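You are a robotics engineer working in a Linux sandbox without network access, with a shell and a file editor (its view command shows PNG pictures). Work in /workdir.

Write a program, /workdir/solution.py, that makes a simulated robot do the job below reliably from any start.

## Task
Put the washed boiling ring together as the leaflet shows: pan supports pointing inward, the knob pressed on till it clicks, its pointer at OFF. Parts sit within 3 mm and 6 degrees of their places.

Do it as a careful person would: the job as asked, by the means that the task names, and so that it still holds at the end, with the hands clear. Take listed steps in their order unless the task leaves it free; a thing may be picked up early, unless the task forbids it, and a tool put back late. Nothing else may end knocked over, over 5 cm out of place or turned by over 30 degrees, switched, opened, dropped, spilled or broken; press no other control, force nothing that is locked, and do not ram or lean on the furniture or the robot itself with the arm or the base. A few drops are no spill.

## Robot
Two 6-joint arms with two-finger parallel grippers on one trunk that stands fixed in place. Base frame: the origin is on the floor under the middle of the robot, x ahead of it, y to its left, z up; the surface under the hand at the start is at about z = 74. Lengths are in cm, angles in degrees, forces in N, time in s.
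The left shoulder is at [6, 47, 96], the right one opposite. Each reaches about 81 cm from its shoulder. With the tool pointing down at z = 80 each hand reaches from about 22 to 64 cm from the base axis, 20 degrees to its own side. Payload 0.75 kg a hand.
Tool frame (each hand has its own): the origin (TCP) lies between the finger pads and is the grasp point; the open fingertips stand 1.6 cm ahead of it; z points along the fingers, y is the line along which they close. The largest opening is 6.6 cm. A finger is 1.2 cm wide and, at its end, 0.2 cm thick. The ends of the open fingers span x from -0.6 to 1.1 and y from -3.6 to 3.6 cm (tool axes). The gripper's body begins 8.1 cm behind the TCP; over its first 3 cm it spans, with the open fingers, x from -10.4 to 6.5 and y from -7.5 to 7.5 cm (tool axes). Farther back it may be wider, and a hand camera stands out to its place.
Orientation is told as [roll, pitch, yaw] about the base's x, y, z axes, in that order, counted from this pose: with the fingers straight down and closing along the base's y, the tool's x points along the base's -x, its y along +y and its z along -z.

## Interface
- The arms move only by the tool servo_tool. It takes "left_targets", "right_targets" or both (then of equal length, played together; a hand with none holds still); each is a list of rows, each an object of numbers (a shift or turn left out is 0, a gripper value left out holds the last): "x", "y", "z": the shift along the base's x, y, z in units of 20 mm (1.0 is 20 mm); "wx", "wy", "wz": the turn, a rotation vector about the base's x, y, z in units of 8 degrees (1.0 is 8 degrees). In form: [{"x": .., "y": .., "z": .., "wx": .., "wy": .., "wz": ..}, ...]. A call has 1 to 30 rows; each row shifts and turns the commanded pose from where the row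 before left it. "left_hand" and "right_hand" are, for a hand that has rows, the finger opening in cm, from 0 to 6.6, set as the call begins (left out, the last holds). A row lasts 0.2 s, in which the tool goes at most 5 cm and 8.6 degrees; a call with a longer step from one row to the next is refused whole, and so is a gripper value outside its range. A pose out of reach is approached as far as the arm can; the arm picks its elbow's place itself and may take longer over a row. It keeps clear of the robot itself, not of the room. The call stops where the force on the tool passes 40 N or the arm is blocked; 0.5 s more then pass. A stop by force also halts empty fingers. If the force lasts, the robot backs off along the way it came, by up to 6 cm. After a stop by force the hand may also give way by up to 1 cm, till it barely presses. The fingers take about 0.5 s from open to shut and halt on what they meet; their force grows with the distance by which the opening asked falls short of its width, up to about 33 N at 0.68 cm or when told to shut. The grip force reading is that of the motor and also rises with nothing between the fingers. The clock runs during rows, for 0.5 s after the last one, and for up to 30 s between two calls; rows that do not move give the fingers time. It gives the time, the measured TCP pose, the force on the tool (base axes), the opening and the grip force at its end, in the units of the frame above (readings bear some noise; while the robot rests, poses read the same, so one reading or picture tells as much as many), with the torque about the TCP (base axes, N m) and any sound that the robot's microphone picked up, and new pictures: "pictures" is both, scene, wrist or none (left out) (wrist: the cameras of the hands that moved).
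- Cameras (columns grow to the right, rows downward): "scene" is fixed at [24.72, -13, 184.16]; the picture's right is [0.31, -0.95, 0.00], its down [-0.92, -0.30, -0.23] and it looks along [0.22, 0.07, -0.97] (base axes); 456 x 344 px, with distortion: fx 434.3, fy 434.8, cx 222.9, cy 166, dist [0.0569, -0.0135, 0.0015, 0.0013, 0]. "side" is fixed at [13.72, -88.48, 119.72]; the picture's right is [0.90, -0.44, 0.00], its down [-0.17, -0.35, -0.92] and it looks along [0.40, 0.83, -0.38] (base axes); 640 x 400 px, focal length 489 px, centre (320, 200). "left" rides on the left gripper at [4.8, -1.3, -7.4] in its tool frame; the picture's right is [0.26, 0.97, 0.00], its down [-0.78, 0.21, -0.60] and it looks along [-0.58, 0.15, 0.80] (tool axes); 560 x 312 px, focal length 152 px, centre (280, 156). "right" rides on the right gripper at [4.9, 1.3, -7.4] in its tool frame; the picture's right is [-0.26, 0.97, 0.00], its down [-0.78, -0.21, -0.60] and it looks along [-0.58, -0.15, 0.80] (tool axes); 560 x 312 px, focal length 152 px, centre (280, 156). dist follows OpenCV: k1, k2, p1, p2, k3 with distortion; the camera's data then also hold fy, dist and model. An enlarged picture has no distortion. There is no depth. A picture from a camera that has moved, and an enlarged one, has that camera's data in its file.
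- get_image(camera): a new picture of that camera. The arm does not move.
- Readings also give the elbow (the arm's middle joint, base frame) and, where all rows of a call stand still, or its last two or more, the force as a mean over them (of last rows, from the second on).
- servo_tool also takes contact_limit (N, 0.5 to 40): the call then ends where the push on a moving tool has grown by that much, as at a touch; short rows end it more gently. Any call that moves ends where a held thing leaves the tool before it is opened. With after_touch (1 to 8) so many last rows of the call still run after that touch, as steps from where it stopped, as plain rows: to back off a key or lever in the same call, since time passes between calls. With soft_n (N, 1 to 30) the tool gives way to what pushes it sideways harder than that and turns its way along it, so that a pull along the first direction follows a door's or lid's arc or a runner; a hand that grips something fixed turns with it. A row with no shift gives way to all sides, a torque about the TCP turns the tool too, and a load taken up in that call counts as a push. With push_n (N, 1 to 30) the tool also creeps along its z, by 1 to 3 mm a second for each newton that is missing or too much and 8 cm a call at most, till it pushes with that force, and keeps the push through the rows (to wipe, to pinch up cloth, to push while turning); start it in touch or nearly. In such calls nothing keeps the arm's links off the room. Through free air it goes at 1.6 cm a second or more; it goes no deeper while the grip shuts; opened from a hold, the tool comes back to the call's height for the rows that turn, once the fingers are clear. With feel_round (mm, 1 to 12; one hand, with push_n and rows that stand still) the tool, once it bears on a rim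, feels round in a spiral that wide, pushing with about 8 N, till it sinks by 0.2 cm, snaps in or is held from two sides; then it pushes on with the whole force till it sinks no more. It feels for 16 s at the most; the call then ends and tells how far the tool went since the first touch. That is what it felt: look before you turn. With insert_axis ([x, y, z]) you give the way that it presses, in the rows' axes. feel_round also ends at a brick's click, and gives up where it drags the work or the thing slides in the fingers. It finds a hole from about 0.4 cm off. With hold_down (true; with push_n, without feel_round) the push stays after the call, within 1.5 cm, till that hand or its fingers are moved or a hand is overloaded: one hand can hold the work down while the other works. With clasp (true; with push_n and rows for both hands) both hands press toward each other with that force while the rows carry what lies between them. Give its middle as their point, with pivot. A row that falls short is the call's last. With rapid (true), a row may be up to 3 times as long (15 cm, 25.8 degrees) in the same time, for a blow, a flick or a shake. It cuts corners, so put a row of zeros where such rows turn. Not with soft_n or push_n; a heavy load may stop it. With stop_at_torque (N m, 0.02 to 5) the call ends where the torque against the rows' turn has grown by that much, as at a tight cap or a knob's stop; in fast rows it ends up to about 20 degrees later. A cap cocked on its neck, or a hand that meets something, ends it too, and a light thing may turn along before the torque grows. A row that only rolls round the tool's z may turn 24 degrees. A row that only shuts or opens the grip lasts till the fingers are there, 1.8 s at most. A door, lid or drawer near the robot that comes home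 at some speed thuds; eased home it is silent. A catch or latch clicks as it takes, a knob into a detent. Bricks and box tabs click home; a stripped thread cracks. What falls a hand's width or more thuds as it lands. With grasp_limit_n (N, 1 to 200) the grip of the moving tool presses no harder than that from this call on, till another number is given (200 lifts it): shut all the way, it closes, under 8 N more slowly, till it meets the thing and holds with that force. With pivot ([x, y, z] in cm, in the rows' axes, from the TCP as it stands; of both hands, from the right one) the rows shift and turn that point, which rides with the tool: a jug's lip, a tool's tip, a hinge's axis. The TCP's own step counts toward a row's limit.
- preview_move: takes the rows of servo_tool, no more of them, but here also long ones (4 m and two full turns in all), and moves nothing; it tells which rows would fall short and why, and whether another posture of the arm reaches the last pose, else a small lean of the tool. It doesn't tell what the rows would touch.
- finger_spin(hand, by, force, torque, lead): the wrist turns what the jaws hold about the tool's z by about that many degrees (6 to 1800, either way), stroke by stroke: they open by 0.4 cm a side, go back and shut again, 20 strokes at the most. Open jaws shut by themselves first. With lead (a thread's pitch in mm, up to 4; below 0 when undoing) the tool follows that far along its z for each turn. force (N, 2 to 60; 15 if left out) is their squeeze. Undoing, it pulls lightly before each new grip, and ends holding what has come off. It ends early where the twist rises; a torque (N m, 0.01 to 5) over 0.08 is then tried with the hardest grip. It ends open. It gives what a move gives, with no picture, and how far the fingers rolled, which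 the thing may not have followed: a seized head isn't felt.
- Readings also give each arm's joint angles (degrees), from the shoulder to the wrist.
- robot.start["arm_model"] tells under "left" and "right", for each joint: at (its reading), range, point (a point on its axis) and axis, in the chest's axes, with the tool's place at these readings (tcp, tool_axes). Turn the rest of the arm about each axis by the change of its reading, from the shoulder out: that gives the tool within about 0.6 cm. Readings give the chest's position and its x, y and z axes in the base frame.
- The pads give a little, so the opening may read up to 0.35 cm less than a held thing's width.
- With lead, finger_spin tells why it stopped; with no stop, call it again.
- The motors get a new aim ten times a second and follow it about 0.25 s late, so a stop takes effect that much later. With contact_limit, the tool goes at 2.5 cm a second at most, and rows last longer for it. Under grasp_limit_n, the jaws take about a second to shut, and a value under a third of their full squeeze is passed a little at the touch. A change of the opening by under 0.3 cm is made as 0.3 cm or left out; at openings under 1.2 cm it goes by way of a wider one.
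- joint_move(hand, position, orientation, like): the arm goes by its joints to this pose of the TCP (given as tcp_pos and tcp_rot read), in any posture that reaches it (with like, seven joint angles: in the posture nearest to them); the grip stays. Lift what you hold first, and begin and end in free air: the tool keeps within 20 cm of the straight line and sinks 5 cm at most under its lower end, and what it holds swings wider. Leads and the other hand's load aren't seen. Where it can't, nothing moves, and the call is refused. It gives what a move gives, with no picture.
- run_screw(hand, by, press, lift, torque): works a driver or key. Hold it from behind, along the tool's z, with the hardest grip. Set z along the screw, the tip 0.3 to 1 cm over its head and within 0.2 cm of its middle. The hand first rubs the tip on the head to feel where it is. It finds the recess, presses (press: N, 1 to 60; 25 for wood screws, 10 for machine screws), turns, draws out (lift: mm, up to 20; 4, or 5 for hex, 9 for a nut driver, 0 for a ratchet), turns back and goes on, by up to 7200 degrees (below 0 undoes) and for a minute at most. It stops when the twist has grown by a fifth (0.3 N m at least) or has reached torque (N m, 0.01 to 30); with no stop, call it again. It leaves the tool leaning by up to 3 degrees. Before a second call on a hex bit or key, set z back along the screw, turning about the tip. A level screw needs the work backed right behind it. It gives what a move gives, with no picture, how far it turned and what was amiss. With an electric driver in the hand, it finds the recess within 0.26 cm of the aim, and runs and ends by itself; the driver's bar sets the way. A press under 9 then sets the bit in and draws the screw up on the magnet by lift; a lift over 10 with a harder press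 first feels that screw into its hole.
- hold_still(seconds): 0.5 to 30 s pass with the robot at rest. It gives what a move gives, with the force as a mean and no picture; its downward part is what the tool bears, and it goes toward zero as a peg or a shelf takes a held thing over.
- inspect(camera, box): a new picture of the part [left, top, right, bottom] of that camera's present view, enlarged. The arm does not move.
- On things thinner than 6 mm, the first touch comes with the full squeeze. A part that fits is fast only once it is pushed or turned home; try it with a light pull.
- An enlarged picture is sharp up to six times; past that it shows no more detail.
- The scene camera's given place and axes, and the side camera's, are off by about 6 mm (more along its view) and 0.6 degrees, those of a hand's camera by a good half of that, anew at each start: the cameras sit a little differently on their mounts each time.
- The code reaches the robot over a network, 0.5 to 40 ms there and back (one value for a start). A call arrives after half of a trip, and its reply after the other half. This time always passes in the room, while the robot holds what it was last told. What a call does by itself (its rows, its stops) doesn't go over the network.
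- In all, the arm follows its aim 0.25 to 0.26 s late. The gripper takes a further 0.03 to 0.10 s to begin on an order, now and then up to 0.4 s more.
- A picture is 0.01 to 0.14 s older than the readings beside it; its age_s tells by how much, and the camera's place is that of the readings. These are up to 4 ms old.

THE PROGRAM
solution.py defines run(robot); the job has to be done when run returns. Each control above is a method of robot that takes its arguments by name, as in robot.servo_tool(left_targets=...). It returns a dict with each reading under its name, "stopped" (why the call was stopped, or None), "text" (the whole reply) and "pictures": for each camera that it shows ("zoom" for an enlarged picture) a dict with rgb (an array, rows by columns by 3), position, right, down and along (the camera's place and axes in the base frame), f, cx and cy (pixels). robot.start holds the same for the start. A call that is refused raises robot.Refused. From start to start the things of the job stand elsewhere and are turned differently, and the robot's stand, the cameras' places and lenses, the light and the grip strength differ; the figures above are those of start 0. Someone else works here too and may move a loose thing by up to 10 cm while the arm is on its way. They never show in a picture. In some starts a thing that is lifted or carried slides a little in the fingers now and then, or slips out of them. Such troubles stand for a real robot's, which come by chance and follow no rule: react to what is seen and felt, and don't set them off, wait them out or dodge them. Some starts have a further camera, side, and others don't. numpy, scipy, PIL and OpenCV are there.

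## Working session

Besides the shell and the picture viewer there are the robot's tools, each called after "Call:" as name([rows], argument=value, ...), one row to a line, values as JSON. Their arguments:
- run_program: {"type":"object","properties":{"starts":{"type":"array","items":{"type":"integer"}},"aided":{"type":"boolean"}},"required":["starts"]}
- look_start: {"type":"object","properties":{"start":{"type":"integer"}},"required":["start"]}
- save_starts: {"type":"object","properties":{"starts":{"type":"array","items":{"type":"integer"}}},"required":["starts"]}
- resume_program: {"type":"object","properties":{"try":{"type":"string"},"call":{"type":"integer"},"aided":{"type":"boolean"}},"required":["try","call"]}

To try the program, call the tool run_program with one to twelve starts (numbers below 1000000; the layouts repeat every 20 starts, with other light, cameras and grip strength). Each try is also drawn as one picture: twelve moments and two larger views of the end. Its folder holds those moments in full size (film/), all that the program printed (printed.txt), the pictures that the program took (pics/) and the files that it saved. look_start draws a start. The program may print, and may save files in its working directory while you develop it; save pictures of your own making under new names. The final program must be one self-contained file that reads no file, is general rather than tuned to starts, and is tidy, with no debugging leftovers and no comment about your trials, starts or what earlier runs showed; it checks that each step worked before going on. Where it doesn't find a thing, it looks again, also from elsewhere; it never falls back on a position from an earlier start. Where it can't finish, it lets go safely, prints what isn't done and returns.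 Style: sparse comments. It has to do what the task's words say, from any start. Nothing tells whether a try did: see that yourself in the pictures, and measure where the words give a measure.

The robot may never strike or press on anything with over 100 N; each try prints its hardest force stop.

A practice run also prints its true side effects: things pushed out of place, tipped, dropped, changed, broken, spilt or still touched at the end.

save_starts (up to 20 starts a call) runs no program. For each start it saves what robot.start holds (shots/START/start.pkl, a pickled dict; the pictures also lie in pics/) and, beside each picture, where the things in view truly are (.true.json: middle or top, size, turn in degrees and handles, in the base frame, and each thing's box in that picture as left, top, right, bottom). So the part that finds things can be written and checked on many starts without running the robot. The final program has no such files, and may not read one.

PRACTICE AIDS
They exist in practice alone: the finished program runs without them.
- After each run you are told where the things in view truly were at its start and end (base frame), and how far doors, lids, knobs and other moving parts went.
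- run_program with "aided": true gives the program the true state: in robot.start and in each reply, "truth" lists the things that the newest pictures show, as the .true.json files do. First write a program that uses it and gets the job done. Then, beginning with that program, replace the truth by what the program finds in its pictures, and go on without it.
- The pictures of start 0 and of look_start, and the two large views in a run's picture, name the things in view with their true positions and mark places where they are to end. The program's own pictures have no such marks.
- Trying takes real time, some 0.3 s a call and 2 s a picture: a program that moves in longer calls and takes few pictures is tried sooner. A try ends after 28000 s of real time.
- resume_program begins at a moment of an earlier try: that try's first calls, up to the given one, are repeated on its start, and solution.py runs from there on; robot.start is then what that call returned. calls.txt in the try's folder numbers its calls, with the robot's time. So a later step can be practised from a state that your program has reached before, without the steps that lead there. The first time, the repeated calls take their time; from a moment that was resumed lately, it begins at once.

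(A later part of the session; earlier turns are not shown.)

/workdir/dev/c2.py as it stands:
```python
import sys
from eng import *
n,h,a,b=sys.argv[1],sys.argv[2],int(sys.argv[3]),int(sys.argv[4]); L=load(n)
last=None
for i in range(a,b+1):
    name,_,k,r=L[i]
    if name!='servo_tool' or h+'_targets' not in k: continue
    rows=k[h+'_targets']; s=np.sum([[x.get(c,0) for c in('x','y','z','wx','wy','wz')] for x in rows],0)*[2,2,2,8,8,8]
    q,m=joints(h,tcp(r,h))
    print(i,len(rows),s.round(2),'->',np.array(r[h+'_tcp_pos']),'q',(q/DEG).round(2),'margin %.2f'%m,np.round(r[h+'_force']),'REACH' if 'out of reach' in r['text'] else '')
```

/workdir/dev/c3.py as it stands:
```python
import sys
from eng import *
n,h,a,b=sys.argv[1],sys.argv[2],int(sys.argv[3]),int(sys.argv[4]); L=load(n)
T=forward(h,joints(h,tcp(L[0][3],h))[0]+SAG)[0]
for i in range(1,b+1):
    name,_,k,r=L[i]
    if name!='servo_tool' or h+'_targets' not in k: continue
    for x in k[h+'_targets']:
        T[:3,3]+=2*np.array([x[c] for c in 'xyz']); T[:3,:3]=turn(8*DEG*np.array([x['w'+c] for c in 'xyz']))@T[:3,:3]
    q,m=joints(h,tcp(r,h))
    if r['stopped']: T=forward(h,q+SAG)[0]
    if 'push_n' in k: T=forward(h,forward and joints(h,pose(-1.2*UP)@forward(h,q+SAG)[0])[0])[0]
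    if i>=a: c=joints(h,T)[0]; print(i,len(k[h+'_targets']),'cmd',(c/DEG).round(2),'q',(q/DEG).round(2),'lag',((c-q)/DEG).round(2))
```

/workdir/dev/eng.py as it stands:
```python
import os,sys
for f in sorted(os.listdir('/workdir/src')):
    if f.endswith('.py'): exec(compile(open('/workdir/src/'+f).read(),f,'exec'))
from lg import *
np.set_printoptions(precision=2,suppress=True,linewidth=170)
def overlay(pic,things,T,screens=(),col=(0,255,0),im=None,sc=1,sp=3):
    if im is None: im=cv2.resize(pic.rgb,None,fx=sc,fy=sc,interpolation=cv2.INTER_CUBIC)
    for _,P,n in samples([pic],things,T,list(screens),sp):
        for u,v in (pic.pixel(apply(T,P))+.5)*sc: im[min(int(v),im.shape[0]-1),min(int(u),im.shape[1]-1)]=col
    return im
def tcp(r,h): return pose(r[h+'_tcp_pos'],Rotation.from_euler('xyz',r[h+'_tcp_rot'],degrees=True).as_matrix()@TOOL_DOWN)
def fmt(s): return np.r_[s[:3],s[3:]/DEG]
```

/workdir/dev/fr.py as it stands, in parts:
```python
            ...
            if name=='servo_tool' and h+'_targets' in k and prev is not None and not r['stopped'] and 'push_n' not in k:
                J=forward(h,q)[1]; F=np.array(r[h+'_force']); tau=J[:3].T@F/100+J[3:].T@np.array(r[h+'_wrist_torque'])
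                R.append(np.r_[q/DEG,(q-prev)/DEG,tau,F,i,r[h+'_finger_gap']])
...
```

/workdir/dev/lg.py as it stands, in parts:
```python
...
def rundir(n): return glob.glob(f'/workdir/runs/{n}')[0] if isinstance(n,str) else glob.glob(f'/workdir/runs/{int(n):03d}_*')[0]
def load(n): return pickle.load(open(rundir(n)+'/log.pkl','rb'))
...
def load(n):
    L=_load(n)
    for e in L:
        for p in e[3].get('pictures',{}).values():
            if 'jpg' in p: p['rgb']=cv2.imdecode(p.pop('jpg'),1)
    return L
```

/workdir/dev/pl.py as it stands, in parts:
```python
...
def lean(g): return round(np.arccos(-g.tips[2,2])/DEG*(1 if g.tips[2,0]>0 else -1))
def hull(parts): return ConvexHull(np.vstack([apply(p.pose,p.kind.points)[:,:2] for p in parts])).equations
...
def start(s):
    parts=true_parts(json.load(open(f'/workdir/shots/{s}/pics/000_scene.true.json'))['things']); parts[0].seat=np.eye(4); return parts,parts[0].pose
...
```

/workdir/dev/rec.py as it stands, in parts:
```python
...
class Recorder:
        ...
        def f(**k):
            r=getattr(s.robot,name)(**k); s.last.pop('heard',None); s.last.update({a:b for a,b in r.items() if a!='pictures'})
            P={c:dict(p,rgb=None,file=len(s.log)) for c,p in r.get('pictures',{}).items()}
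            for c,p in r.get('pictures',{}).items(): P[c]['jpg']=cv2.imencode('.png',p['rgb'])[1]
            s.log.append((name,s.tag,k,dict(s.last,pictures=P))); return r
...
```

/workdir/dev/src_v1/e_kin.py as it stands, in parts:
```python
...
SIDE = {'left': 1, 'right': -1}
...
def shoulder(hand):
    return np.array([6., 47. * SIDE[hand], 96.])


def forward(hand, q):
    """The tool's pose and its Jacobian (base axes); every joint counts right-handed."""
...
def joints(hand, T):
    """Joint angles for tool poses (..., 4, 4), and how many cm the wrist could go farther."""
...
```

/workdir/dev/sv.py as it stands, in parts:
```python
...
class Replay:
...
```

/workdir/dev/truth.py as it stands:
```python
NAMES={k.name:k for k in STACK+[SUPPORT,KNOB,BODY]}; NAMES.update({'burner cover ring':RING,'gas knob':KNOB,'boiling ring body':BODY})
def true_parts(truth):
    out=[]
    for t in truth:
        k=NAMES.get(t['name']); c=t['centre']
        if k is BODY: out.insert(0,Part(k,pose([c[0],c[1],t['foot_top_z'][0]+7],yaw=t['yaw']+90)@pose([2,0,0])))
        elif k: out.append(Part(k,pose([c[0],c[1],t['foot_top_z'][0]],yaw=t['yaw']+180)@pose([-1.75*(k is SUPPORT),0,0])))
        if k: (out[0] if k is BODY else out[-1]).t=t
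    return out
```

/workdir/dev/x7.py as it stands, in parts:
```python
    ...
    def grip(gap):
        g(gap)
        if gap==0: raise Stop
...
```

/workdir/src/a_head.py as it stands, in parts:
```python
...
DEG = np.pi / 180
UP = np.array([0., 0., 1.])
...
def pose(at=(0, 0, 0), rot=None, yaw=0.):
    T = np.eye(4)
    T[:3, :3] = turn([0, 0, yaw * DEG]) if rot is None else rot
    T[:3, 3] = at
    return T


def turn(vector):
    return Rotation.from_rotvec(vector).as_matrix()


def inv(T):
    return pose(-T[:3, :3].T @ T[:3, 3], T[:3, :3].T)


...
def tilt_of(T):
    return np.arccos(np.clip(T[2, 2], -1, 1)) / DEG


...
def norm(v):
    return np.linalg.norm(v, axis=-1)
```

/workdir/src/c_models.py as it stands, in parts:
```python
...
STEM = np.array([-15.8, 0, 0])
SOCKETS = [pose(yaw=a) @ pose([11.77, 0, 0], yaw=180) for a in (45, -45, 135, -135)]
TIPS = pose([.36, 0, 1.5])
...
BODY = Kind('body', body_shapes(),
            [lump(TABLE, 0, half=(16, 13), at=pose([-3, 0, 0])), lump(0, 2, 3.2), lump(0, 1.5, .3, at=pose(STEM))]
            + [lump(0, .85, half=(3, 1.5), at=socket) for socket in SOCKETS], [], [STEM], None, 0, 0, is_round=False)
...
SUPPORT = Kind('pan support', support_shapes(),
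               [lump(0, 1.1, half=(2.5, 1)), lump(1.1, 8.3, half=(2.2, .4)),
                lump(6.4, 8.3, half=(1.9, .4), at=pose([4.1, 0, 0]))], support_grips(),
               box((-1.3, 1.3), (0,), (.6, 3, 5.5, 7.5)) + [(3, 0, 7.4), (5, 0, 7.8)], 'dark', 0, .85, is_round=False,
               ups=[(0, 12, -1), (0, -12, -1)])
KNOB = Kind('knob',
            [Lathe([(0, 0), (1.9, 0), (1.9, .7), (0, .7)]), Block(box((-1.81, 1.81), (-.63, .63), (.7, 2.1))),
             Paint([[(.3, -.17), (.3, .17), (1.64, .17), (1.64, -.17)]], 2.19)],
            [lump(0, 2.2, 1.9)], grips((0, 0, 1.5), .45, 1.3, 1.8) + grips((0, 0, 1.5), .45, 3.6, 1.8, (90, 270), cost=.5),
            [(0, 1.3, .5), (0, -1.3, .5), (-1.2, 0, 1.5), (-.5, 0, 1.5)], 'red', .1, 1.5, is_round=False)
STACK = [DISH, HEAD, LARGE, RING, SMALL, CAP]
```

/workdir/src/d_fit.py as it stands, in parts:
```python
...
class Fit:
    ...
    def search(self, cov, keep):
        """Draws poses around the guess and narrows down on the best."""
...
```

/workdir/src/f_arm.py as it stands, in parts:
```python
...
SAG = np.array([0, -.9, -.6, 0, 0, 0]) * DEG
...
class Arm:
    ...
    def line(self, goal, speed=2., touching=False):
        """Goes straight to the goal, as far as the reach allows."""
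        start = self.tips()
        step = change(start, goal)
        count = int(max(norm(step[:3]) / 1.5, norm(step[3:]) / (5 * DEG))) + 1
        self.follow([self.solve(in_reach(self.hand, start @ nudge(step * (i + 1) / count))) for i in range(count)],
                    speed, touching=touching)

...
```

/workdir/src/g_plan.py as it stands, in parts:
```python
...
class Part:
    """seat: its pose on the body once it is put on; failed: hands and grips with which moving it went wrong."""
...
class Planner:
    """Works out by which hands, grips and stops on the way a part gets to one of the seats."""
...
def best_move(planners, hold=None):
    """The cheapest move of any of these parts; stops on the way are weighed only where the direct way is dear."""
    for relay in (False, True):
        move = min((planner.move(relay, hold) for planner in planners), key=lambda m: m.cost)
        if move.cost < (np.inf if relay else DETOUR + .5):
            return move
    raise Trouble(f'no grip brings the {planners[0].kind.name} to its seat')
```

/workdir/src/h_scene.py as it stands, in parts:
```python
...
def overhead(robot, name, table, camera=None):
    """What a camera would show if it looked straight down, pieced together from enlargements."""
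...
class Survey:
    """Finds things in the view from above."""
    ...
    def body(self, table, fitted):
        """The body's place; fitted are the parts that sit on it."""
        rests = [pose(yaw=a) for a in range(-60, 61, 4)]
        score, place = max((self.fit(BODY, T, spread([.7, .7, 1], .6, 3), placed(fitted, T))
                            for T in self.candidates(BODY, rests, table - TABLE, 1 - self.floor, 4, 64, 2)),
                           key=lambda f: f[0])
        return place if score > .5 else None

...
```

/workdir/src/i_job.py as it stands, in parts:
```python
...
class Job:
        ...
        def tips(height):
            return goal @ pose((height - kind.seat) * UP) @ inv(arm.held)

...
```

```bash
cd /workdir/dev; cat > plm.py <<'E'
from pl import *
def M(hand,tips):
    q=joints(hand,tips@inv(TIPS))[0]; return 8*np.sin(q[1]+11.2*DEG)+5.1*np.sin(q[1]+q[2])+1.6*np.sin(q[1]+q[2]+q[4]),q
for s in map(int,sys.argv[1:]):
    parts,B=start(s); area=hull(parts); socks=[B@S for S in SOCKETS]; line=[]
    for kind in STACK+[SUPPORT]*4+[KNOB]:
        for it in range(4):
            seats=socks if kind is SUPPORT else [B@pose(STEM,yaw=90)] if kind is KNOB else [B@pose(kind.seat*UP)]
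            m=best_move([Planner(p,seats,parts,B,area) for p in parts if p.kind is kind and p.seat is None]); p=m.planner.part
            a,qa=M(m.hand,p.pose@m.turn@m.grip.tips); b,qb=M(m.hand,m.end@m.grip.tips)
            line.append(f"{kind.name.split()[0][:3]+kind.name.split()[-1][:1]}:{m.hand[0]}{lean(m.grip)}{'e' if m.grip.width==4.4 else ''}({m.cost:.1f} {a:.1f}{'!'*int(a>13)} {b:.1f}{'!'*int(b>13)})"+('' if m.final else '>')); p.pose=m.end
            if m.final: p.seat=1; socks[:]=[S for S in socks if norm(S[:3,3]-m.end[:3,3])>1]; break
    print(s,' '.join(line),flush=True)
E
export OMP_NUM_THREADS=1 OPENBLAS_NUM_THREADS=1; (python plm.py 0 1 2 3 4 5 6 7 8 9 > /tmp/m1.txt &  python plm.py 10 11 12 13 14 15 16 17 18 19 > /tmp/m2.txt; wait); cat /tmp/m1.txt /tmp/m2.txt
```

```text
0 drid:l28(1.3 9.1 12.6) burh:l-35(1.4 11.7 13.3!) larc:r14(1.6 6.2 10.9) covr:r-7(0.3 11.5 11.2) smac:l-35(2.0 11.1 13.3!) burc:l-35(1.8 12.7 13.3!) pans:r-7(0.2 8.7 8.8) pans:r7(0.8 4.6 11.9) pans:r-21(1.1 6.7 12.0) pans:r-35(4.7 12.5 12.8) knok:r-14(0.3 9.6 8.9)
1 drid:l0(0.1 7.3 11.1) burh:l-14(0.1 10.1 11.4) larc:l-28(2.6 12.8 10.9) covr:r-42(3.9 12.5 13.3!) smac:l-14(0.3 10.6 11.3) burc:l-28(0.7 12.7 10.6) pans:r-21(0.3 9.7 12.0) pans:r-21(2.2 8.5 12.3)> pans:l-7(0.2 10.4 9.1) pans:r-45e(2.4 6.5 13.4!) pans:r-39e(4.0 13.0! 11.1)> pans:l-28(1.2 9.2 12.2) knok:r-21(0.8 11.4 12.8)
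2 drid:l7(0.5 7.9 12.1) burh:l-28(0.5 12.1 12.6) larc:r28(2.5 8.1 12.6) covr:r-28(1.6 11.1 12.7) smac:l-28(1.0 9.7 12.5) burc:l-28(0.7 12.3 12.5) pans:r-14(0.2 8.5 11.1) pans:r-39e(1.9 11.2 12.6) pans:r40e(1.9 9.4 12.8) pans:r0(3.9 5.2 11.0)> pans:l-39e(2.0 12.1 12.5) knok:r14(0.6 10.1 11.7)
3 drid:l-7(0.4 7.8 12.1) burh:l-28(0.5 10.4 12.5) larc:r-28(2.9 9.6 12.9) covr:r-28(1.8 11.4 12.9) smac:l-28(0.9 9.8 12.4) burc:l-28(0.7 12.2 12.4) pans:r-14(0.2 10.0 11.3) pans:r-39e(1.9 12.6 13.0!) pans:r40e(2.1 9.5 12.8) pans:r0(3.9 6.3 11.3)> pans:l-39e(2.0 11.6 12.2) knok:r14(0.5 10.9 11.6)
4 drid:l0(0.2 8.3 11.8) burh:l-21(0.3 11.5 12.3) larc:r21(2.3 7.8 12.6) covr:r-21(1.3 11.6 12.7) smac:l-21(0.8 12.8 12.2) burc:l-21(0.5 10.1 12.2) pans:r-7(0.2 5.4 11.2) pans:r-7(1.9 10.6 11.3)> pans:l-14(0.1 11.4 9.9) pans:r-7(3.7 8.9 11.6)> pans:r-39e(1.9 10.9 12.3) pans:r0(3.8 7.7 11.1)> pans:l33e(1.8 11.3 11.9) knok:r-14(0.2 10.0 11.6)
5 drid:l-14(0.5 8.6 12.1) burh:l-28(0.6 10.7 12.6) larc:r21(2.6 8.4 12.8) covr:r-28(1.8 11.0 12.6) smac:l-28(1.0 12.7 12.6) burc:l-28(0.8 10.4 12.6) pans:r-7(0.2 5.4 11.4) pans:r-39e(1.9 12.3 12.6) pans:r0(2.3 8.6 11.0)> pans:l-21(0.2 11.6 10.3) pans:r0(3.9 9.6 11.0)> pans:l-39e(2.0 12.1 12.4) knok:r-21(0.4 9.7 11.3)
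6 drid:l-7(0.2 8.5 11.9) burh:l-21(0.4 11.3 12.5) larc:r21(2.4 7.9 12.7) covr:r-28(1.5 10.9 12.5) smac:l-21(0.7 11.3 12.5) burc:l-28(0.7 12.7 12.1) pans:r-14(0.2 9.9 10.9) pans:r-39e(1.8 12.3 12.7) pans:r33e(2.0 10.4 12.8) pans:r0(4.1 5.3 11.0)> pans:l-39e(2.1 12.1 11.8) knok:r-14(0.2 9.9 11.4)
7 drid:l0(0.1 7.4 11.1) burh:l-7(0.1 11.5 11.5) larc:l-14(4.0 12.7 10.9) covr:r-42(4.4 11.7 13.4!) smac:l-7(0.2 10.1 11.4) burc:l-21(0.4 12.4 10.6) pans:r-21(0.3 9.5 12.1) pans:l-28(1.0 12.9 11.9) pans:r-45e(2.1 11.3 13.4!) pans:r-7(2.1 8.2 10.1)> pans:l-14(0.2 12.2 8.4) knok:r-21(3.2 11.4 11.5)> knok:r-21(0.9 11.4 12.9)
8 drid:l0(0.1 8.6 11.5) burh:l-21(0.2 10.9 12.0) larc:r14(1.9 7.7 12.2) covr:r-14(0.8 11.3 12.3) smac:l-35(1.6 13.2! 11.4) burc:l-21(0.4 11.5 12.0) pans:r-7(0.2 10.1 10.5) pans:r33e(2.0 9.7 12.1) pans:r-7(3.6 6.4 9.3)> pans:r33e(1.9 9.1 12.0) pans:r0(5.4 12.6 11.1)> pans:l-39e(2.2 10.8 11.1) knok:r-7(0.3 10.1 11.0)
9 drid:l0(0.1 7.1 11.1) burh:l-14(0.1 10.1 11.6) larc:l-21(2.1 12.8 11.1) covr:r-14(4.8 12.6 10.7)> covr:l-28(2.5 13.3! 10.9) smac:l-14(0.3 9.8 11.5) burc:l-21(0.4 12.5 11.1) pans:r-21(0.5 7.0 12.4) pans:r-7(2.2 10.5 10.5)> pans:l-21(0.4 12.5 8.6) pans:r-45e(2.1 12.1 13.6!) pans:r-7(3.3 9.5 9.2)> pans:l-35(1.6 12.8 12.4) knok:r-28(1.4 10.9 13.0)
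10 drid:l0(0.1 7.8 11.3) burh:l-14(0.1 10.9 12.0) larc:r-35(3.3 8.1 12.9) covr:r-28(2.5 11.9 13.1!) smac:l-14(0.4 10.0 11.9) burc:l-14(0.3 12.0 11.9) pans:r-14(0.2 11.2 11.5) pans:r-14(2.1 6.7 11.4)> pans:l-7(0.3 11.4 9.7) pans:r-7(3.6 10.0 11.3)> pans:r-39e(1.9 10.3 13.0) pans:r-21(4.1 8.7 11.6)> pans:l33e(1.9 9.9 11.2) knok:r-14(0.3 10.4 12.2)
11 drid:l0(0.1 7.8 10.9) burh:l-7(0.1 10.6 11.5) larc:l-21(2.3 12.8 10.7) covr:r-14(3.3 12.6 9.6)> covr:l-21(1.1 12.9 10.7) smac:l-14(0.4 12.5 11.1) burc:l-14(0.3 12.3 11.1) pans:r-21(0.3 10.1 12.0) pans:r-7(2.2 7.0 10.2)> pans:l-14(0.3 12.5 8.5) pans:r-14(2.7 7.9 11.3)> pans:l-28(1.0 9.4 12.0) pans:r-49(5.7 13.2! 9.5)> pans:l-35(1.1 12.5 12.7) knok:r-21(1.0 11.2 13.0)
12 drid:l0(0.1 7.8 10.0) burh:l0(0.0 10.7 10.5) larc:l7(1.5 11.0 10.4) covr:r-35(5.2 13.4! 11.3)> covr:l-7(0.3 11.6 9.9) smac:l0(0.3 7.5 10.5) burc:l-21(0.4 12.5 9.3) pans:r-42(1.7 9.5 13.2!) pans:l-28(2.4 12.8 11.6) pans:l-35(1.4 13.1! 10.5) pans:r-42(12.4 14.0! 11.2)> pans:l-14(0.1 11.6 7.1) knok:r-28(2.3 12.8 10.8)> knok:l0(0.2 11.3 7.6)
13 drid:l-7(0.3 8.2 11.9) burh:l-21(0.4 11.5 12.6) larc:r28(2.5 8.4 12.6) covr:r-28(1.5 12.1 12.7) smac:l-28(0.9 10.3 12.2) burc:l-35(1.3 13.0! 11.9) pans:r-14(0.2 10.8 11.1) pans:r-14(2.0 9.2 11.6)> pans:l-14(0.2 11.6 10.3) pans:r-7(3.6 8.1 11.3)> pans:r-39e(1.9 10.9 12.5) pans:r0(4.0 6.8 11.3)> pans:l33e(1.9 11.7 12.3) knok:r-14(0.3 10.1 11.8)
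14 drid:l0(0.2 7.4 11.6) burh:l-21(0.2 12.0 12.1) larc:r-21(2.1 7.8 12.3) covr:r-21(0.8 11.8 12.1) smac:l-21(0.5 11.9 12.1) burc:l-21(0.5 10.3 12.1) pans:r-7(0.2 6.5 10.7) pans:r-14(2.1 9.4 11.0)> pans:l-14(0.2 11.4 9.8) pans:r-39e(2.7 12.8 11.7) pans:r-7(4.1 8.7 10.7)> pans:l33e(2.0 11.1 11.7) knok:r14(0.9 10.9 11.5)
15 drid:r-28(1.5 13.0 11.3) burh:l-49(2.6 11.4 13.5!) larc:r14(1.7 6.9 11.9) covr:r-14(0.6 11.5 11.9) smac:l-21(2.3 10.3 12.1)> smac:r-21(0.5 10.5 12.1) burc:l-21(2.5 12.4 12.2)> burc:r-21(0.5 10.6 12.1) pans:r-7(0.2 7.9 10.2) pans:r33e(1.8 12.1 12.0) pans:r-7(2.2 9.4 11.6)> pans:l-21(0.3 11.9 12.1) pans:r-42(4.1 5.7 13.8!) knok:r7(0.4 9.5 11.0)
16 drid:l0(0.1 8.0 11.3) burh:l-14(0.1 10.9 11.9) larc:l-21(2.2 13.0 11.3) covr:r-28(5.3 13.1! 9.2)> covr:l-28(1.6 12.9 11.1) smac:l-14(0.4 10.2 11.8) burc:l-35(1.9 13.4! 10.8) pans:r-28(0.7 7.2 12.5) pans:r-7(2.1 11.0 10.5)> pans:l-21(0.3 12.5 8.8) pans:r-7(3.9 9.7 9.3)> pans:l-42(2.2 13.0! 13.2!) pans:r-45e(5.5 13.1! 11.1)> pans:l40e(2.4 13.1! 11.1) knok:r-28(3.5 11.5 12.7)> knok:l-7(0.2 10.6 9.8)
17 drid:l0(0.2 7.2 11.9) burh:l-21(0.3 10.6 12.4) larc:r21(2.4 8.3 12.7) covr:r-28(1.5 11.5 12.5) smac:l-21(0.7 9.2 12.4) burc:l-28(0.7 12.7 12.0) pans:r-14(0.2 10.1 10.9) pans:r-21(2.3 6.5 12.3)> pans:l-7(0.2 10.4 10.5) pans:r-7(3.6 7.8 10.3)> pans:r-39e(1.9 9.9 12.4) pans:r-14(4.4 12.2 11.7)> pans:l-39e(1.9 10.3 11.9) knok:r-14(0.3 11.2 11.6)
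18 drid:l0(0.1 7.9 10.4) burh:l-7(0.0 10.5 10.7) larc:l7(2.0 12.0 10.7) covr:r14(4.5 13.0! 11.6)> covr:l0(0.8 12.1 10.7) smac:l-21(0.5 12.3 9.9) burc:l-7(0.2 11.7 10.6) pans:r-28(0.5 10.3 12.4) pans:l-28(0.8 12.7 12.2) pans:r-7(1.9 8.9 10.7)> pans:l-14(0.1 11.7 7.6) pans:r-42(8.3 13.6! 12.4)> pans:l0(0.5 8.9 11.6) knok:r-21(2.1 11.8 11.8)> knok:l14(0.3 10.2 9.1)
19 drid:l28(1.5 9.6 12.9) burh:l-42(1.6 11.4 13.3!) larc:r-7(1.7 7.0 11.4) covr:r-7(0.3 11.2 11.4) smac:l-42(2.2 12.3 13.2!) burc:l-42(2.3 13.2! 13.2!) pans:r-7(0.2 5.6 9.2) pans:r33e(1.9 12.5 10.9) pans:r33e(1.8 10.7 10.8) pans:r-35(1.6 8.1 13.2!) knok:r7(0.9 9.7 10.2)
```

```bash
cd /workdir/dev; cat > c5.py <<'E'
import sys,re
from eng import *
for n in sys.argv[1:]:
  L=pickle.load(open(rundir(n)+'/log.pkl','rb'))
  takes=[(int(re.search(r'#(\d+) t=',l).group(1)),' '.join(l.split()[1:3])) for l in open(rundir(n)+'/dbg.txt') if l.startswith('TAKE')]
  for h in SIDE:
    T=forward(h,joints(h,tcp(L[0][3],h))[0]+SAG)[0]; c0=joints(h,T)[0]; q0=c0
    for i in range(1,len(L)):
        name,_,k,r=L[i]
        if name!='servo_tool' or h+'_targets' not in k: continue
        for x in k[h+'_targets']:
            T[:3,3]+=2*np.array([x[c] for c in 'xyz']); T[:3,:3]=turn(8*DEG*np.array([x['w'+c] for c in 'xyz']))@T[:3,:3]
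        q,m=joints(h,tcp(r,h))
        if r['stopped']: T=forward(h,q+SAG)[0]
        if 'push_n' in k: T=forward(h,joints(h,pose(-1.2*UP)@forward(h,q+SAG)[0])[0])[0]
        c=joints(h,T)[0]; M=8*np.sin(q[1]+11.2*DEG)+5.1*np.sin(q[1]+q[2])+1.6*np.sin(q[1]+q[2]+q[4])
        kind=[b for a,b in takes if a<=i]
        if M>12.9 and r[h+'_grip_force']>10 and c[1]-c0[1]<-.5*DEG: print(n,i,h,kind[-1][:12],'M %.2f'%M,'cmd %.1f moved %.1f lag %.1f'%((c-c0)[1]/DEG,(q-q0)[1]/DEG,(c-q)[1]/DEG),'r %.0f'%norm((tcp(r,h)[:3,3]-shoulder(h))[:2]),np.round(r[h+'_force']))
        c0,q0=c,q
E
python c5.py 023_start{0,2,3,4,5} 025_start{1,7,12} | cut -c1-130 | head -70
```

```text
023_start0 120 left burner head M 13.23 cmd -1.7 moved -0.1 lag -3.1 r 69 [ 1. -3. -6.]
023_start0 136 left burner head M 13.22 cmd -1.2 moved 0.0 lag -2.4 r 69 [  7. -10.  -2.]
023_start0 273 left small flame M 13.13 cmd -2.2 moved -0.4 lag -3.4 r 69 [ 14. -18.  -2.]
023_start0 289 left small flame M 13.18 cmd -0.6 moved -0.0 lag -2.1 r 69 [-7. 10. -2.]
023_start0 339 left burner cap M 13.24 cmd -1.0 moved -0.0 lag -2.3 r 69 [-8.  8. -2.]
023_start3 188 right large flame M 12.99 cmd -0.9 moved -0.1 lag -2.1 r 66 [-6. -8. -6.]
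023_start4 472 right pan support M 13.00 cmd -1.9 moved 0.3 lag -2.1 r 67 [ 9. 17. -5.]
023_start4 473 right pan support M 13.00 cmd -0.6 moved -0.2 lag -2.6 r 67 [ 5.  9. -8.]
025_start1 225 right cover ring M 13.33 cmd -0.7 moved 0.0 lag -1.2 r 70 [ 3.  4. -2.]
025_start7 392 left pan support M 12.94 cmd -2.4 moved -0.9 lag -4.1 r 65 [  1.  -3. -10.]
025_start7 220 right cover ring M 13.54 cmd -0.7 moved -0.0 lag -1.4 r 71 [-6. -5.  0.]
025_start7 554 right pan support M 13.44 cmd -0.9 moved 0.0 lag -1.4 r 71 [ 1.  1. -2.]
025_start7 625 right knob right M 12.91 cmd -1.9 moved -0.2 lag -1.8 r 64 [10. 17. -2.]
025_start7 656 right knob right M 12.92 cmd -0.8 moved 0.2 lag -1.5 r 64 [  2.   3. -10.]
025_start12 533 left pan support M 12.97 cmd -4.6 moved -2.0 lag -2.1 r 67 [ 6. -8. -8.]
025_start12 215 right cover ring M 13.04 cmd -4.6 moved -2.5 lag -2.5 r 66 [14. 10. -8.]
025_start12 219 right cover ring M 12.90 cmd -7.9 moved -7.6 lag -2.7 r 66 [ 1.  2. -7.]
025_start12 424 right pan support M 13.12 cmd -1.3 moved 0.1 lag -1.8 r 70 [ 5. 10. -3.]
025_start12 589 right pan support M 13.87 cmd -3.2 moved -1.4 lag -2.5 r 74 [ 21.   8. -10.]
025_start12 594 right pan support M 13.77 cmd -1.0 moved -1.0 lag -0.9 r 73 [ 4.  3. -0.]
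025_start12 595 right pan support M 13.69 cmd -0.7 moved -0.7 lag -0.9 r 72 [10.  4.  1.]
025_start12 596 right pan support M 13.60 cmd -0.8 moved -0.8 lag -0.9 r 71 [ 9.  4. -0.]
025_start12 597 right pan support M 13.52 cmd -0.6 moved -0.6 lag -0.9 r 70 [ 6.  3. -2.]
025_start12 598 right pan support M 13.45 cmd -0.6 moved -0.6 lag -0.9 r 68 [3. 1. 1.]
025_start12 614 right pan support M 13.80 cmd -1.5 moved -0.0 lag -1.2 r 74 [ 6.  2. -3.]
```

```bash
cd /workdir/dev; python c2.py 025_start12 right 586 616; grep Looking ../runs/029_start12/dbg.txt | cut -c1-150
```

```text
586 3 [ 0.06  0.58  0.75  0.56 -0.92  0.2 ] -> [69.78 -8.5  81.62] q [ 28.08  66.93  41.01  33.48  20.95 -49.01] margin 0.74 [-6. -3.  2.] 
587 4 [ 0.09  0.16  1.27  0.51 -0.48  0.22] -> [69.84 -8.27 82.18] q [ 28.11  66.77  40.53  34.28  21.27 -49.58] margin 0.76 [ 9.  4. -3.] 
588 4 [0. 0. 0. 0. 0. 0.] -> [69.71 -8.17 82.11] q [ 28.22  66.77  40.5   33.87  21.57 -48.84] margin 0.76 [ 6.  2. -0.] 
589 8 [-0.34 -0.15  2.38 -0.36  0.99 -0.01] -> [69.12 -8.5  82.23] q [ 28.27  65.4   41.46  29.3   24.25 -44.02] margin 1.07 [ 21.   8. -10.] 
593 15 [-1.37 -0.26 15.57 -0.13  0.77  1.29] -> [68.71 -8.74 82.3 ] q [ 28.18  64.99  40.82  26.39  27.61 -40.35] margin 1.12 [5. 3. 0.] 
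594 10 [-0.67 -0.07 12.39  0.71 -0.92  0.76] -> [68.22 -9.05 82.43] q [ 28.11  63.98  41.55  24.7   29.83 -38.42] margin 1.33 [ 4.  3. -0.] 
595 10 [-0.67 -0.08 12.3   0.69 -0.92  0.75] -> [67.29 -9.51 82.4 ] q [ 28.14  63.32  40.72  20.93  35.54 -33.74] margin 1.39 [10.  4.  1.] 
596 10 [-0.69 -0.11 12.53  0.7  -1.02  0.77] -> [ 66.45 -10.    82.42] q [ 28.07  62.48  40.82  19.25  39.68 -31.1 ] margin 1.52 [ 9.  4. -0.] 
597 10 [-0.66 -0.11 10.36 -0.13  0.5   0.78] -> [ 65.32 -10.64  83.25] q [ 28.07  61.87  38.21  16.29  48.06 -27.41] margin 1.41 [ 6.  3. -2.] 
598 9 [-0.79 -0.23  9.48 -0.2   0.48  0.74] -> [ 64.28 -11.13  85.95] q [ 28.09  61.28  32.56  14.22  58.86 -24.36] margin 1.01 [3. 1. 1.] 
599 8 [-1.12 -0.51  8.6   0.48 -0.95  0.41] -> [ 62.76 -11.83  85.38] q [ 28.08  61.11  32.54  13.89  64.26 -23.59] margin 1.02 [-13.  -8.  -3.] 
600 8 [-1.3  -0.63  9.02  0.47 -0.95  0.4 ] -> [ 61.37 -12.63  86.76] q [ 28.07  60.64  29.68  12.98  72.33 -22.01] margin 0.78 [-16.  -9.  -3.] 
601 7 [-1.2  -0.61  7.43  0.44 -0.96  0.29] -> [ 60.74 -13.02  86.71] q [ 28.05  60.67  29.29  12.71  74.91 -21.34] margin 0.75 [ 5.  2. -1.] 
602 8 [-1.65 -0.85  8.84  0.43 -0.97  0.36] -> [ 59.79 -13.56  85.37] q [ 28.06  60.67  31.31  12.51  76.1  -21.22] margin 0.92 [ 6.  3. -1.] 
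603 9 [-1.72 -0.88 10.12  0.49 -1.07  0.46] -> [ 58.3  -14.34  93.8 ] q [ 28.08  54.35  27.43  12.16  86.56 -19.53] margin 0.60 [19. 11. -2.] 
604 24 [ 11.2    5.46   1.78  26.15 -37.59  -3.27] -> [69.22 -8.58 93.48] q [ 27.5   54.79  43.42  30.65  28.64 -43.54] margin 2.37 [26. 12. -8.] 
605 10 [  0.94  -0.18 -11.72  -1.16  -0.44  -1.16] -> [70.05 -8.83 85.73] q [ 27.39  61.32  47.44  48.97  17.08 -64.11] margin 2.17 [1. 1. 1.] 
609 6 [-0.49  0.13 -3.19 -1.25  1.5   0.32] -> [69.54 -9.19 82.18] q [ 27.38  63.83  48.05  50.06  16.51 -65.84] margin 1.70 [-11.  -4.   4.] 
610 3 [ 0.24  0.28  0.82  0.52 -0.99 -0.04] -> [69.85 -9.03 82.8 ] q [ 27.37  64.02  46.78  49.07  16.81 -65.05] margin 1.59 [-6. -3.  2.] 
611 5 [-0.17 -0.09 -1.37 -0.48  0.93 -0.  ] -> [69.78 -8.89 82.2 ] q [ 27.55  64.76  46.32  48.58  16.61 -64.29] margin 1.40 [-5. -1.  4.] 
612 2 [-0.06 -0.03 -0.45 -0.16  0.3  -0.  ] -> [69.86 -8.84 82.2 ] q [ 27.54  64.94  46.3   50.7   16.2  -66.55] margin 1.36 [-1. -2.  5.] 
613 2 [-0.05 -0.03 -0.35 -0.12  0.24 -0.  ] -> [69.87 -8.83 82.18] q [ 27.58  64.99  46.19  50.01  16.16 -65.87] margin 1.35 [-4. -3.  7.] 
614 1 [ 0.39  0.18  2.06  0.93 -1.86 -0.26] -> [69.94 -8.82 82.23] q [ 27.64  64.98  46.35  50.99  15.53 -66.6 ] margin 1.35 [ 6.  2. -3.] 
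615 4 [0. 0. 0. 0. 0. 0.] -> [69.98 -8.92 82.18] q [ 27.62  64.98  46.37  50.1   15.43 -65.82] margin 1.36 [-2. -0. -1.] 
616 4 [0. 0. 0. 0. 0. 0.] -> [70.   -8.87 82.24] q [ 27.63  64.99  46.39  51.18  15.29 -66.78] margin 1.35 [-2. -2. -1.] 
Looking start aim [67.1 38.2 22.1] q [66.8 40.3 21.4] [-6. -2.  4.] 82.11 
Looking elbow up aim [67.1 36.7 22.1] q [66.9 39.7 21.7] [-15.  -6.   2.] 82.34 
Looking elbow up aim [67.1 35.2 22.1] q [67.0 38.1 21.7] [-14.  -5.   2.] 83.44 
Looking elbow up aim [67.1 33.7 22.1] q [67.3 36.5 21.4] [-8. -3.  0.] 84.37 
Looking shoulder up aim [66.5 33.7 22.1] q [67.2 36.1 21.8] [ 1.  1. -2.] 84.85 
Looking shoulder up aim [65.9 33.7 22.1] q [67.2 35.9 21.9] [ 6.  2. -6.] 84.86 
Looking shoulder up aim [65.3 33.7 22.1] q [67.4 35.6 21.9] [ 17.   6. -10.] 84.92 
Looking shoulder up aim [64.7 33.7 22.1] q [67.2 36.0 21.9] [ 10.   5. -10.] 84.82 
Looking shoulder up aim [64.1 33.7 22.1] q [67.2 36.0 21.9] [ 25.  10. -14.] 84.83 
Looking shoulder up aim [63.5 33.7 22.1] q [67.2 35.9 22.0] [ 28.  12. -17.] 84.87 
Looking shoulder up aim [62.9 33.7 22.1] q [67.2 35.9 22.0] [ 32.  12. -19.] 84.91 
Looking in aim [66.8 35.2 21.8] q [67.2 37.5 21.3] [ 8.  3. -2.] 83.96 stopped in
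```

```bash
cd /workdir/dev; cat > c6.py <<'E'
import sys,re
from eng import *
D={}
for n in sys.argv[1:]:
  L=pickle.load(open(rundir(n)+'/log.pkl','rb'))
  takes=[(int(re.search(r'#(\d+) t=',l).group(1)),' '.join(l.split()[1:3])) for l in open(rundir(n)+'/dbg.txt') if l.startswith('TAKE')]
  for h in SIDE:
    T=forward(h,joints(h,tcp(L[0][3],h))[0]+SAG)[0]; c0=joints(h,T)[0]; q0=c0
    for i in range(1,len(L)):
        name,_,k,r=L[i]
        if name!='servo_tool' or h+'_targets' not in k: continue
        for x in k[h+'_targets']:
            T[:3,3]+=2*np.array([x[c] for c in 'xyz']); T[:3,:3]=turn(8*DEG*np.array([x['w'+c] for c in 'xyz']))@T[:3,:3]
        q,m=joints(h,tcp(r,h))
        if r['stopped'] or 'push_n' in k: break
        c=joints(h,T)[0]; J=forward(h,q)[1]
        kind=[b for a,b in takes if a<=i]
        kind=kind[-1].replace(' left','').replace(' right','') if kind and r[h+'_grip_force']>10 else 'none'
        if norm(c-c0)>3*DEG: D.setdefault(kind,[]).append([*(J[2]/100),*((c-q)/DEG),*np.sign(c-c0),*(J.T@np.r_[np.array(r[h+'_force'])/100,r[h+'_wrist_torque']])])
        c0,q0=c,q
for kind,d in D.items():
    d=np.array(d); out=[]
    for j in (1,2,4):
        A=np.c_[d[:,j],d[:,12+j]]; c=np.linalg.lstsq(A,d[:,6+j],rcond=None)[0]; t=np.linalg.lstsq(A,d[:,18+j],rcond=None)[0]
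        out.append('j%d lag %.2f/m fr %.2f | N %.1f fr %.2f'%(j,*c,*t))
    print(f'{kind:12s}',len(d),' ;  '.join(out))
E
python c6.py 023_start{0,2,3,4,5} 025_start{1,7,12}
```

```text
none         580 j1 lag 2.47/m fr 0.65 | N -0.5 fr -0.54 ;  j2 lag 1.66/m fr 0.28 | N -0.3 fr -1.74 ;  j4 lag 0.23/m fr 0.19 | N -0.6 fr -0.38
drip dish    45 j1 lag 3.21/m fr 0.90 | N -1.8 fr -1.14 ;  j2 lag 1.12/m fr 0.62 | N -1.9 fr -1.81 ;  j4 lag -2.02/m fr 0.33 | N -29.1 fr 0.58
burner head  38 j1 lag 3.10/m fr 0.89 | N -2.5 fr -1.44 ;  j2 lag 0.81/m fr 0.56 | N -1.3 fr -1.74 ;  j4 lag 2.73/m fr 0.41 | N -4.4 fr 0.19
small flame  21 j1 lag 3.65/m fr 0.84 | N -1.4 fr -0.93 ;  j2 lag -0.54/m fr 0.62 | N -0.4 fr -2.43 ;  j4 lag 9.38/m fr 0.30 | N -2.2 fr 0.66
burner cap   16 j1 lag 3.73/m fr 0.88 | N -1.7 fr -1.03 ;  j2 lag -0.95/m fr 0.08 | N 0.2 fr -1.24 ;  j4 lag 7.57/m fr -0.02 | N 5.8 fr 0.16
large flame  38 j1 lag 2.82/m fr 1.14 | N -4.0 fr -0.77 ;  j2 lag 3.21/m fr 0.45 | N -3.0 fr -1.80 ;  j4 lag -0.56/m fr 0.24 | N -14.4 fr -0.34
cover ring   43 j1 lag 2.87/m fr 1.06 | N -3.0 fr -1.12 ;  j2 lag 1.91/m fr 0.25 | N -2.0 fr -1.66 ;  j4 lag 0.82/m fr 0.20 | N -5.0 fr -0.28
pan support  166 j1 lag 2.76/m fr 0.95 | N -3.7 fr -0.77 ;  j2 lag 2.58/m fr 0.56 | N -2.8 fr -1.87 ;  j4 lag 0.15/m fr 0.26 | N -5.3 fr 0.26
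knob         32 j1 lag 1.53/m fr 0.84 | N -0.4 fr -1.61 ;  j2 lag 3.50/m fr 0.50 | N 0.6 fr -1.69 ;  j4 lag -13.75/m fr 0.33 | N -5.4 fr 0.16
```

```bash
cd /workdir/dev; python c3.py 025_start7 left 388 400 | cut -c1-170; python c2.py 025_start7 left 388 400 | cut -c1-170;  python c3.py 025_start12 left 530 540 | cut -c1-170; python c3.py 025_start12 left 449 456 | cut -c1-170; python c2.py 025_start12 left 449 456 | cut -c1-170
```

```text
388 3 cmd [-68.95  54.59  52.56  -9.15  44.75  22.65] q [-68.95  55.99  51.43  -8.39  46.    22.18] lag [ 0.   -1.4   1.12 -0.75 -1.25  0.48]
389 3 cmd [-68.95  54.59  51.74  -9.15  44.53  22.98] q [-68.94  56.42  50.44  -8.44  46.04  22.66] lag [-0.01 -1.83  1.3  -0.71 -1.5   0.32]
390 3 cmd [-68.58  53.7   51.74  -9.15  45.34  22.72] q [-68.84  56.36  50.45  -8.45  46.76  22.26] lag [ 0.25 -2.67  1.29 -0.69 -1.42  0.47]
391 4 cmd [-68.58  53.7   51.74  -9.15  45.34  22.72] q [-68.81  56.36  50.48  -8.57  46.54  22.53] lag [ 0.23 -2.66  1.26 -0.57 -1.2   0.19]
392 8 cmd [-68.58  51.34  50.46  -8.63  48.72  22.08] q [-68.74  55.47  49.88  -8.36  49.84  22.26] lag [ 0.16 -4.13  0.58 -0.27 -1.13 -0.18]
396 14 cmd [-68.58  49.28  23.46  -6.16  78.97  16.45] q [-68.6   51.08  23.11  -5.79  79.86  16.54] lag [ 0.01 -1.8   0.35 -0.37 -0.89 -0.09]
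397 30 cmd [-42.11  44.71  31.44  25.18  93.19 -66.31] q [-42.04  47.99  31.47  24.17  93.05 -65.91] lag [-0.07 -3.28 -0.03  1.01  0.14 -0.41]
398 5 cmd [-38.35  44.18  32.52  29.67  95.19 -78.15] q [-38.39  47.53  32.21  28.77  95.39 -77.79] lag [ 0.04 -3.35  0.31  0.9  -0.2  -0.36]
388 3 [-0.21  0.2  -0.58  0.45  0.21  0.04] -> [ 27.68 -15.17  81.13] q [-68.95  55.99  51.43  -8.39  46.    22.18] margin 3.34 [-2.  3.  3.] 
389 3 [ 0.17 -0.41  0.58 -0.94 -0.54 -0.25] -> [ 27.8  -15.49  81.29] q [-68.94  56.42  50.44  -8.44  46.04  22.66] margin 3.17 [-1.  4.  1.] 
390 3 [ 0.35  0.17  0.91 -0.13  0.13  0.47] -> [ 27.81 -15.26  81.24] q [-68.84  56.36  50.45  -8.45  46.76  22.26] margin 3.18 [-3.  9. -2.] 
391 4 [0. 0. 0. 0. 0. 0.] -> [ 27.84 -15.31  81.26] q [-68.81  56.36  50.48  -8.57  46.54  22.53] margin 3.18 [ 3. -7.  0.] 
392 8 [-0.01  0.04  3.01 -0.19 -0.14 -0.07] -> [ 27.66 -14.8   82.17] q [-68.74  55.47  49.88  -8.36  49.84  22.26] margin 3.20 [  1.  -3. -10.] 
396 14 [-0.47  1.61 15.75  1.4   0.72  1.16] -> [ 27.75 -13.93 100.51] q [-68.6   51.08  23.11  -5.79  79.86  16.54] margin 0.33 [-6. 15. -7.] 
397 30 [ 26.83  28.61   0.05   6.36  -0.93 112.76] -> [54.59 14.19 99.05] q [-42.04  47.99  31.47  24.17  93.05 -65.91] margin 0.94 [ 11. -10.  -3.] 
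398 5 [ 1.99  5.01  0.51 -0.08 -4.01 16.09] -> [56.57 19.15 99.71] q [-38.39  47.53  32.21  28.77  95.39 -77.79] margin 1.01 [ 8. -6. -4.] 
530 6 cmd [-59.11  57.41  50.65 -29.87  41.78  48.61] q [-58.77  56.86  51.09 -29.64  43.23  48.04] lag [-0.34  0.55 -0.43 -0.23 -1.44  0.57]
531 3 cmd [-59.11  57.56  51.41 -29.78  41.9   48.58] q [-58.82  56.96  51.18 -29.34  43.06  47.76] lag [-0.29  0.61  0.23 -0.44 -1.16  0.82]
532 4 cmd [-59.11  57.56  51.41 -29.78  41.9   48.58] q [-58.78  57.1   51.01 -29.79  43.45  48.59] lag [-0.33  0.46  0.4   0.01 -1.55 -0.01]
533 11 cmd [-59.13  52.96  50.83 -29.17  44.92  47.83] q [-58.83  55.05  51.1  -28.98  45.87  47.2 ] lag [-0.29 -2.09 -0.27 -0.19 -0.96  0.63]
537 14 cmd [-59.17  47.5   29.69 -23.32  71.53  36.8 ] q [-58.97  49.22  26.77 -23.28  74.3   35.58] lag [-0.21 -1.72  2.91 -0.04 -2.77  1.22]
538 30 cmd [-35.6   31.67  56.75  15.02  75.02 -52.81] q [-35.75  34.23  54.69  14.71  77.3  -52.36] lag [ 0.15 -2.56  2.06  0.31 -2.28 -0.45]
539 10 cmd [-28.58  25.44  67.64  27.47  74.42 -80.41] q [-28.83  27.77  65.79  26.75  76.24 -79.38] lag [ 0.25 -2.33  1.85  0.72 -1.82 -1.03]
449 11 cmd [-63.81  48.27  54.39 -19.27  48.34  35.34] q [-63.61  52.59  53.51 -18.6   49.71  34.94] lag [-0.21 -4.32  0.88 -0.67 -1.37  0.41]
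453 10 cmd [-63.81  43.37  42.9  -16.57  64.15  30.38] q [-63.55  47.54  41.5  -16.13  65.86  30.19] lag [-0.26 -4.17  1.4  -0.43 -1.71  0.19]
454 24 cmd [-30.93  29.45  69.92 -10.51  48.66  17.24] q [-30.77  33.34  68.56 -10.19  50.36  17.23] lag [-0.16 -3.89  1.36 -0.32 -1.71  0.01]
449 11 [ 0.16 -0.3   5.15 -1.65 -1.01 -0.23] -> [ 30.4  -13.1   83.71] q [-63.61  52.59  53.51 -18.6   49.71  34.94] margin 3.95 [ 1. -2. -8.] 
453 10 [-0.54  0.64 10.75 -0.15  0.09 -0.92] -> [ 30.24 -13.11  94.98] q [-63.55  47.54  41.5  -16.13  65.86  30.19] margin 2.10 [-1.  1. -8.] 
454 24 [26.25 27.04 -1.43  0.33  0.43 47.18] -> [56.31 13.88 94.15] q [-30.77  33.34  68.56 -10.19  50.36  17.23] margin 7.42 [14. -8. -4.] 
```

```bash
cd /workdir/dev; cat sv.py; ls ../runs; cat sub.py
```

```text
from eng import *
import sys,time
exec(open('truth.py').read())
class Replay:
    def __init__(s,L,i=None): s.q=[e for e in L if e[1]=='survey'] if i is None else L[i:]
    def get_image(s,**k): return s.q.pop(0)[3]
    def inspect(s,**k): return s.q.pop(0)[3] if s.q and s.q[0][0]=='inspect' else s.last
    def __getattribute__(s,n):
        f=object.__getattribute__(s,n)
        if n!='inspect': return f
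        def g(**k): s.last=f(**k); return s.last
        return g
_f=Survey.fit; found=[]
def fit(s,kind,*a): r=_f(s,kind,*a); found.append((*r,kind)); return r
Survey.fit=fit
if __name__=='__main__':
  for n in sys.argv[1:]:
    L=load(n); tp=true_parts(L[0][3]['truth']); t0=time.time(); found.clear()
    S=Survey(overhead(Replay(L),'scene',74)); B=S.body(74,[]); t1=time.time(); fix=tp[0].pose@inv(B)
    print(n,'body',round(max(f[0] for f in found),2),fmt(change(tp[0].pose,B)),round(t1-t0,1))
    ps=S.parts(STACK+[SUPPORT]*4+[KNOB],B,[Part(BODY,B)],[]); o=[]
    for t in tp[1:]:
        c=[p for p in ps if p.kind is t.kind and norm((fix@p.pose-t.pose)[:2,3])<3 and tilt_of(p.pose)<10]
        if not c: o.append(t.kind.name+' MISSING'); continue
        d=(fix@c[0].pose-t.pose)[:3,3]; wrong=max([f[0] for f in found if f[2] is t.kind and (tilt_of(f[1])>10 or min(norm((fix@f[1]-u.pose)[:2,3]) for u in tp if u.kind is t.kind)>3)],default=0)
        sc=[f[0] for f in found if f[1] is c[0].pose][0]
        o.append(f"{t.kind.name[:3]} {sc:.2f}/{wrong:.2f} {norm(d[:2]):.1f}"+('' if t.kind.is_round else f" {wrap(yaw_of(fix@c[0].pose)-yaw_of(t.pose)):.0f}°"))
    print('   ',' | '.join(o),round(time.time()-t1,1),flush=True)
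002_start0
003_start0
004_start0
005_start0
006_start0
014_start0
014_start1
014_start2
014_start3
014_start4
014_start5
014_start6
014_start7
014_start8
014_start9
015_start0
016_start0
016_start1
016_start2
016_start3
017_start3
018_start1
019_start1
020_start0
020_start5
020_start7
021_start0
022_start7
023_start0
023_start1
023_start2
023_start3
023_start4
023_start5
025_start1
025_start12
025_start16
025_start7
026_start12
027_start12
028_start12
029_start12
def sub(f,*pairs):
    f=f if f[0]=='/' else '/workdir/src/'+f
    s=open(f).read()
    for a,b in zip(pairs[::2],pairs[1::2]):
        assert s.count(a)==1,(f,a,s.count(a)); s=s.replace(a,b)
    open(f,'w').write(s)
def between(f,a,b,new):
    f=f if f[0]=='/' else '/workdir/src/'+f
    s=open(f).read(); i=s.index(a); j=s.index(b,i) if b else len(s)
    open(f,'w').write(s[:i]+new+s[j:])
```

```bash
cd /workdir/dev; cat > sv2.py <<'E'
from sv import *
for n in sys.argv[1:]:
    L=load(n); tp=true_parts(L[0][3]['truth']); found.clear()
    i=[j for j,e in enumerate(L) if e[0]=='get_image' and e[2]['camera']=='scene'][0]
    S=Survey(overhead(Replay(L,i),'scene',74)); B=S.body(74,[]); fix=tp[0].pose@inv(B)
    ps=S.parts(STACK+[SUPPORT]*4+[KNOB],B,[Part(BODY,B)],[],[]); o=[]
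    for t in tp[1:]:
        c=[p for p in ps if p.kind is t.kind and norm((fix@p.pose-t.pose)[:2,3])<3 and tilt_of(p.pose)<10]
        if not c: o.append(t.kind.name+' MISSING'); continue
        away=lambda f:min(norm((fix@f[1]-u.pose)[:2,3])-u.kind.radius for u in tp[1:])>1
        wrong=max([f[0] for f in found if f[2] is t.kind and away(f)],default=0)
        sc=[f[0] for f in found if f[1] is c[0].pose][0]
        o.append(f"{t.kind.name[:3]} {sc:.2f}/{wrong:.2f}")
    print(n,' | '.join(o),flush=True)
E
export OMP_NUM_THREADS=1 OPENBLAS_NUM_THREADS=1; (python sv2.py 023_start{0,1,2,3,4} >/tmp/a.txt & python sv2.py 023_start5 025_start{1,7,12,16} > /tmp/b.txt; wait); cat /tmp/a.txt /tmp/b.txt
```

```text
023_start0 pan 1.32/0.91 | pan 1.28/0.91 | pan 1.21/0.91 | pan 1.29/0.91 | dri 1.22/0.56 | bur 1.41/0.91 | lar 1.40/0.50 | cov 1.36/0.68 | sma 1.42/0.65 | bur 1.44/0.90 | kno 1.37/0.65
023_start1 pan 1.31/1.07 | pan 1.31/1.07 | pan 1.33/1.07 | pan 1.38/1.07 | dri 1.09/0.45 | bur 1.44/0.95 | lar 1.35/0.49 | cov 1.36/0.61 | sma 1.36/0.68 | bur 1.26/0.97 | kno 1.41/0.67
023_start2 pan 1.40/0.99 | pan 1.41/0.99 | pan 1.31/0.99 | pan 1.28/0.99 | dri 1.27/0.47 | bur 1.30/0.87 | lar 1.37/0.43 | cov 1.31/0.60 | sma 1.47/0.59 | bur 1.38/0.86 | kno 1.41/0.67
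023_start3 pan 1.30/0.90 | pan 1.33/0.90 | pan 1.35/0.90 | pan 1.32/0.90 | dri 1.21/0.48 | bur 1.29/0.88 | lar 1.39/0.50 | cov 1.41/0.70 | sma 1.46/0.62 | bur 1.42/0.94 | kno 1.38/0.63
023_start4 pan 1.40/0.79 | pan 1.39/0.79 | pan 1.19/0.79 | pan 1.27/0.79 | dri 1.29/0.39 | bur 1.32/0.86 | lar 1.36/0.43 | cov 1.39/0.57 | sma 1.42/0.70 | bur 1.43/0.89 | kno 1.46/0.56
023_start5 pan 1.40/0.73 | pan 1.33/0.73 | pan 1.22/0.73 | pan 1.31/0.73 | dri 1.23/0.54 | bur 1.42/0.91 | lar 1.38/0.46 | cov 1.42/0.73 | sma 1.39/0.65 | bur 1.39/0.93 | kno 1.44/0.64
025_start1 pan 1.31/1.05 | pan 1.31/1.05 | pan 1.33/1.05 | pan 1.38/1.05 | dri 1.09/0.47 | bur 1.43/0.95 | lar 1.35/0.47 | cov 1.37/0.60 | sma 1.36/0.68 | bur 1.27/0.94 | kno 1.43/0.66
025_start7 pan 1.36/0.99 | pan 1.39/0.99 | pan 1.24/0.99 | pan 1.33/0.99 | dri 1.16/0.56 | bur 1.23/0.91 | lar 1.41/0.51 | cov 1.34/0.57 | sma 1.43/0.67 | bur 1.44/0.99 | kno 1.46/0.79
025_start12 pan 1.32/0.90 | pan 1.38/0.90 | pan 1.36/0.90 | pan 1.45/0.90 | dri 1.13/0.59 | bur 1.31/0.92 | lar 1.44/0.50 | cov 1.43/0.76 | sma 1.41/0.72 | bur 1.40/0.85 | kno 1.37/0.54
025_start16 pan 1.40/0.98 | pan 1.33/0.98 | pan 1.33/0.98 | pan 1.42/0.98 | dri 1.17/0.39 | bur 1.27/0.95 | lar 1.44/0.46 | cov 1.42/0.46 | sma 1.46/0.66 | bur 1.42/0.86 | kno 1.43/0.67
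```

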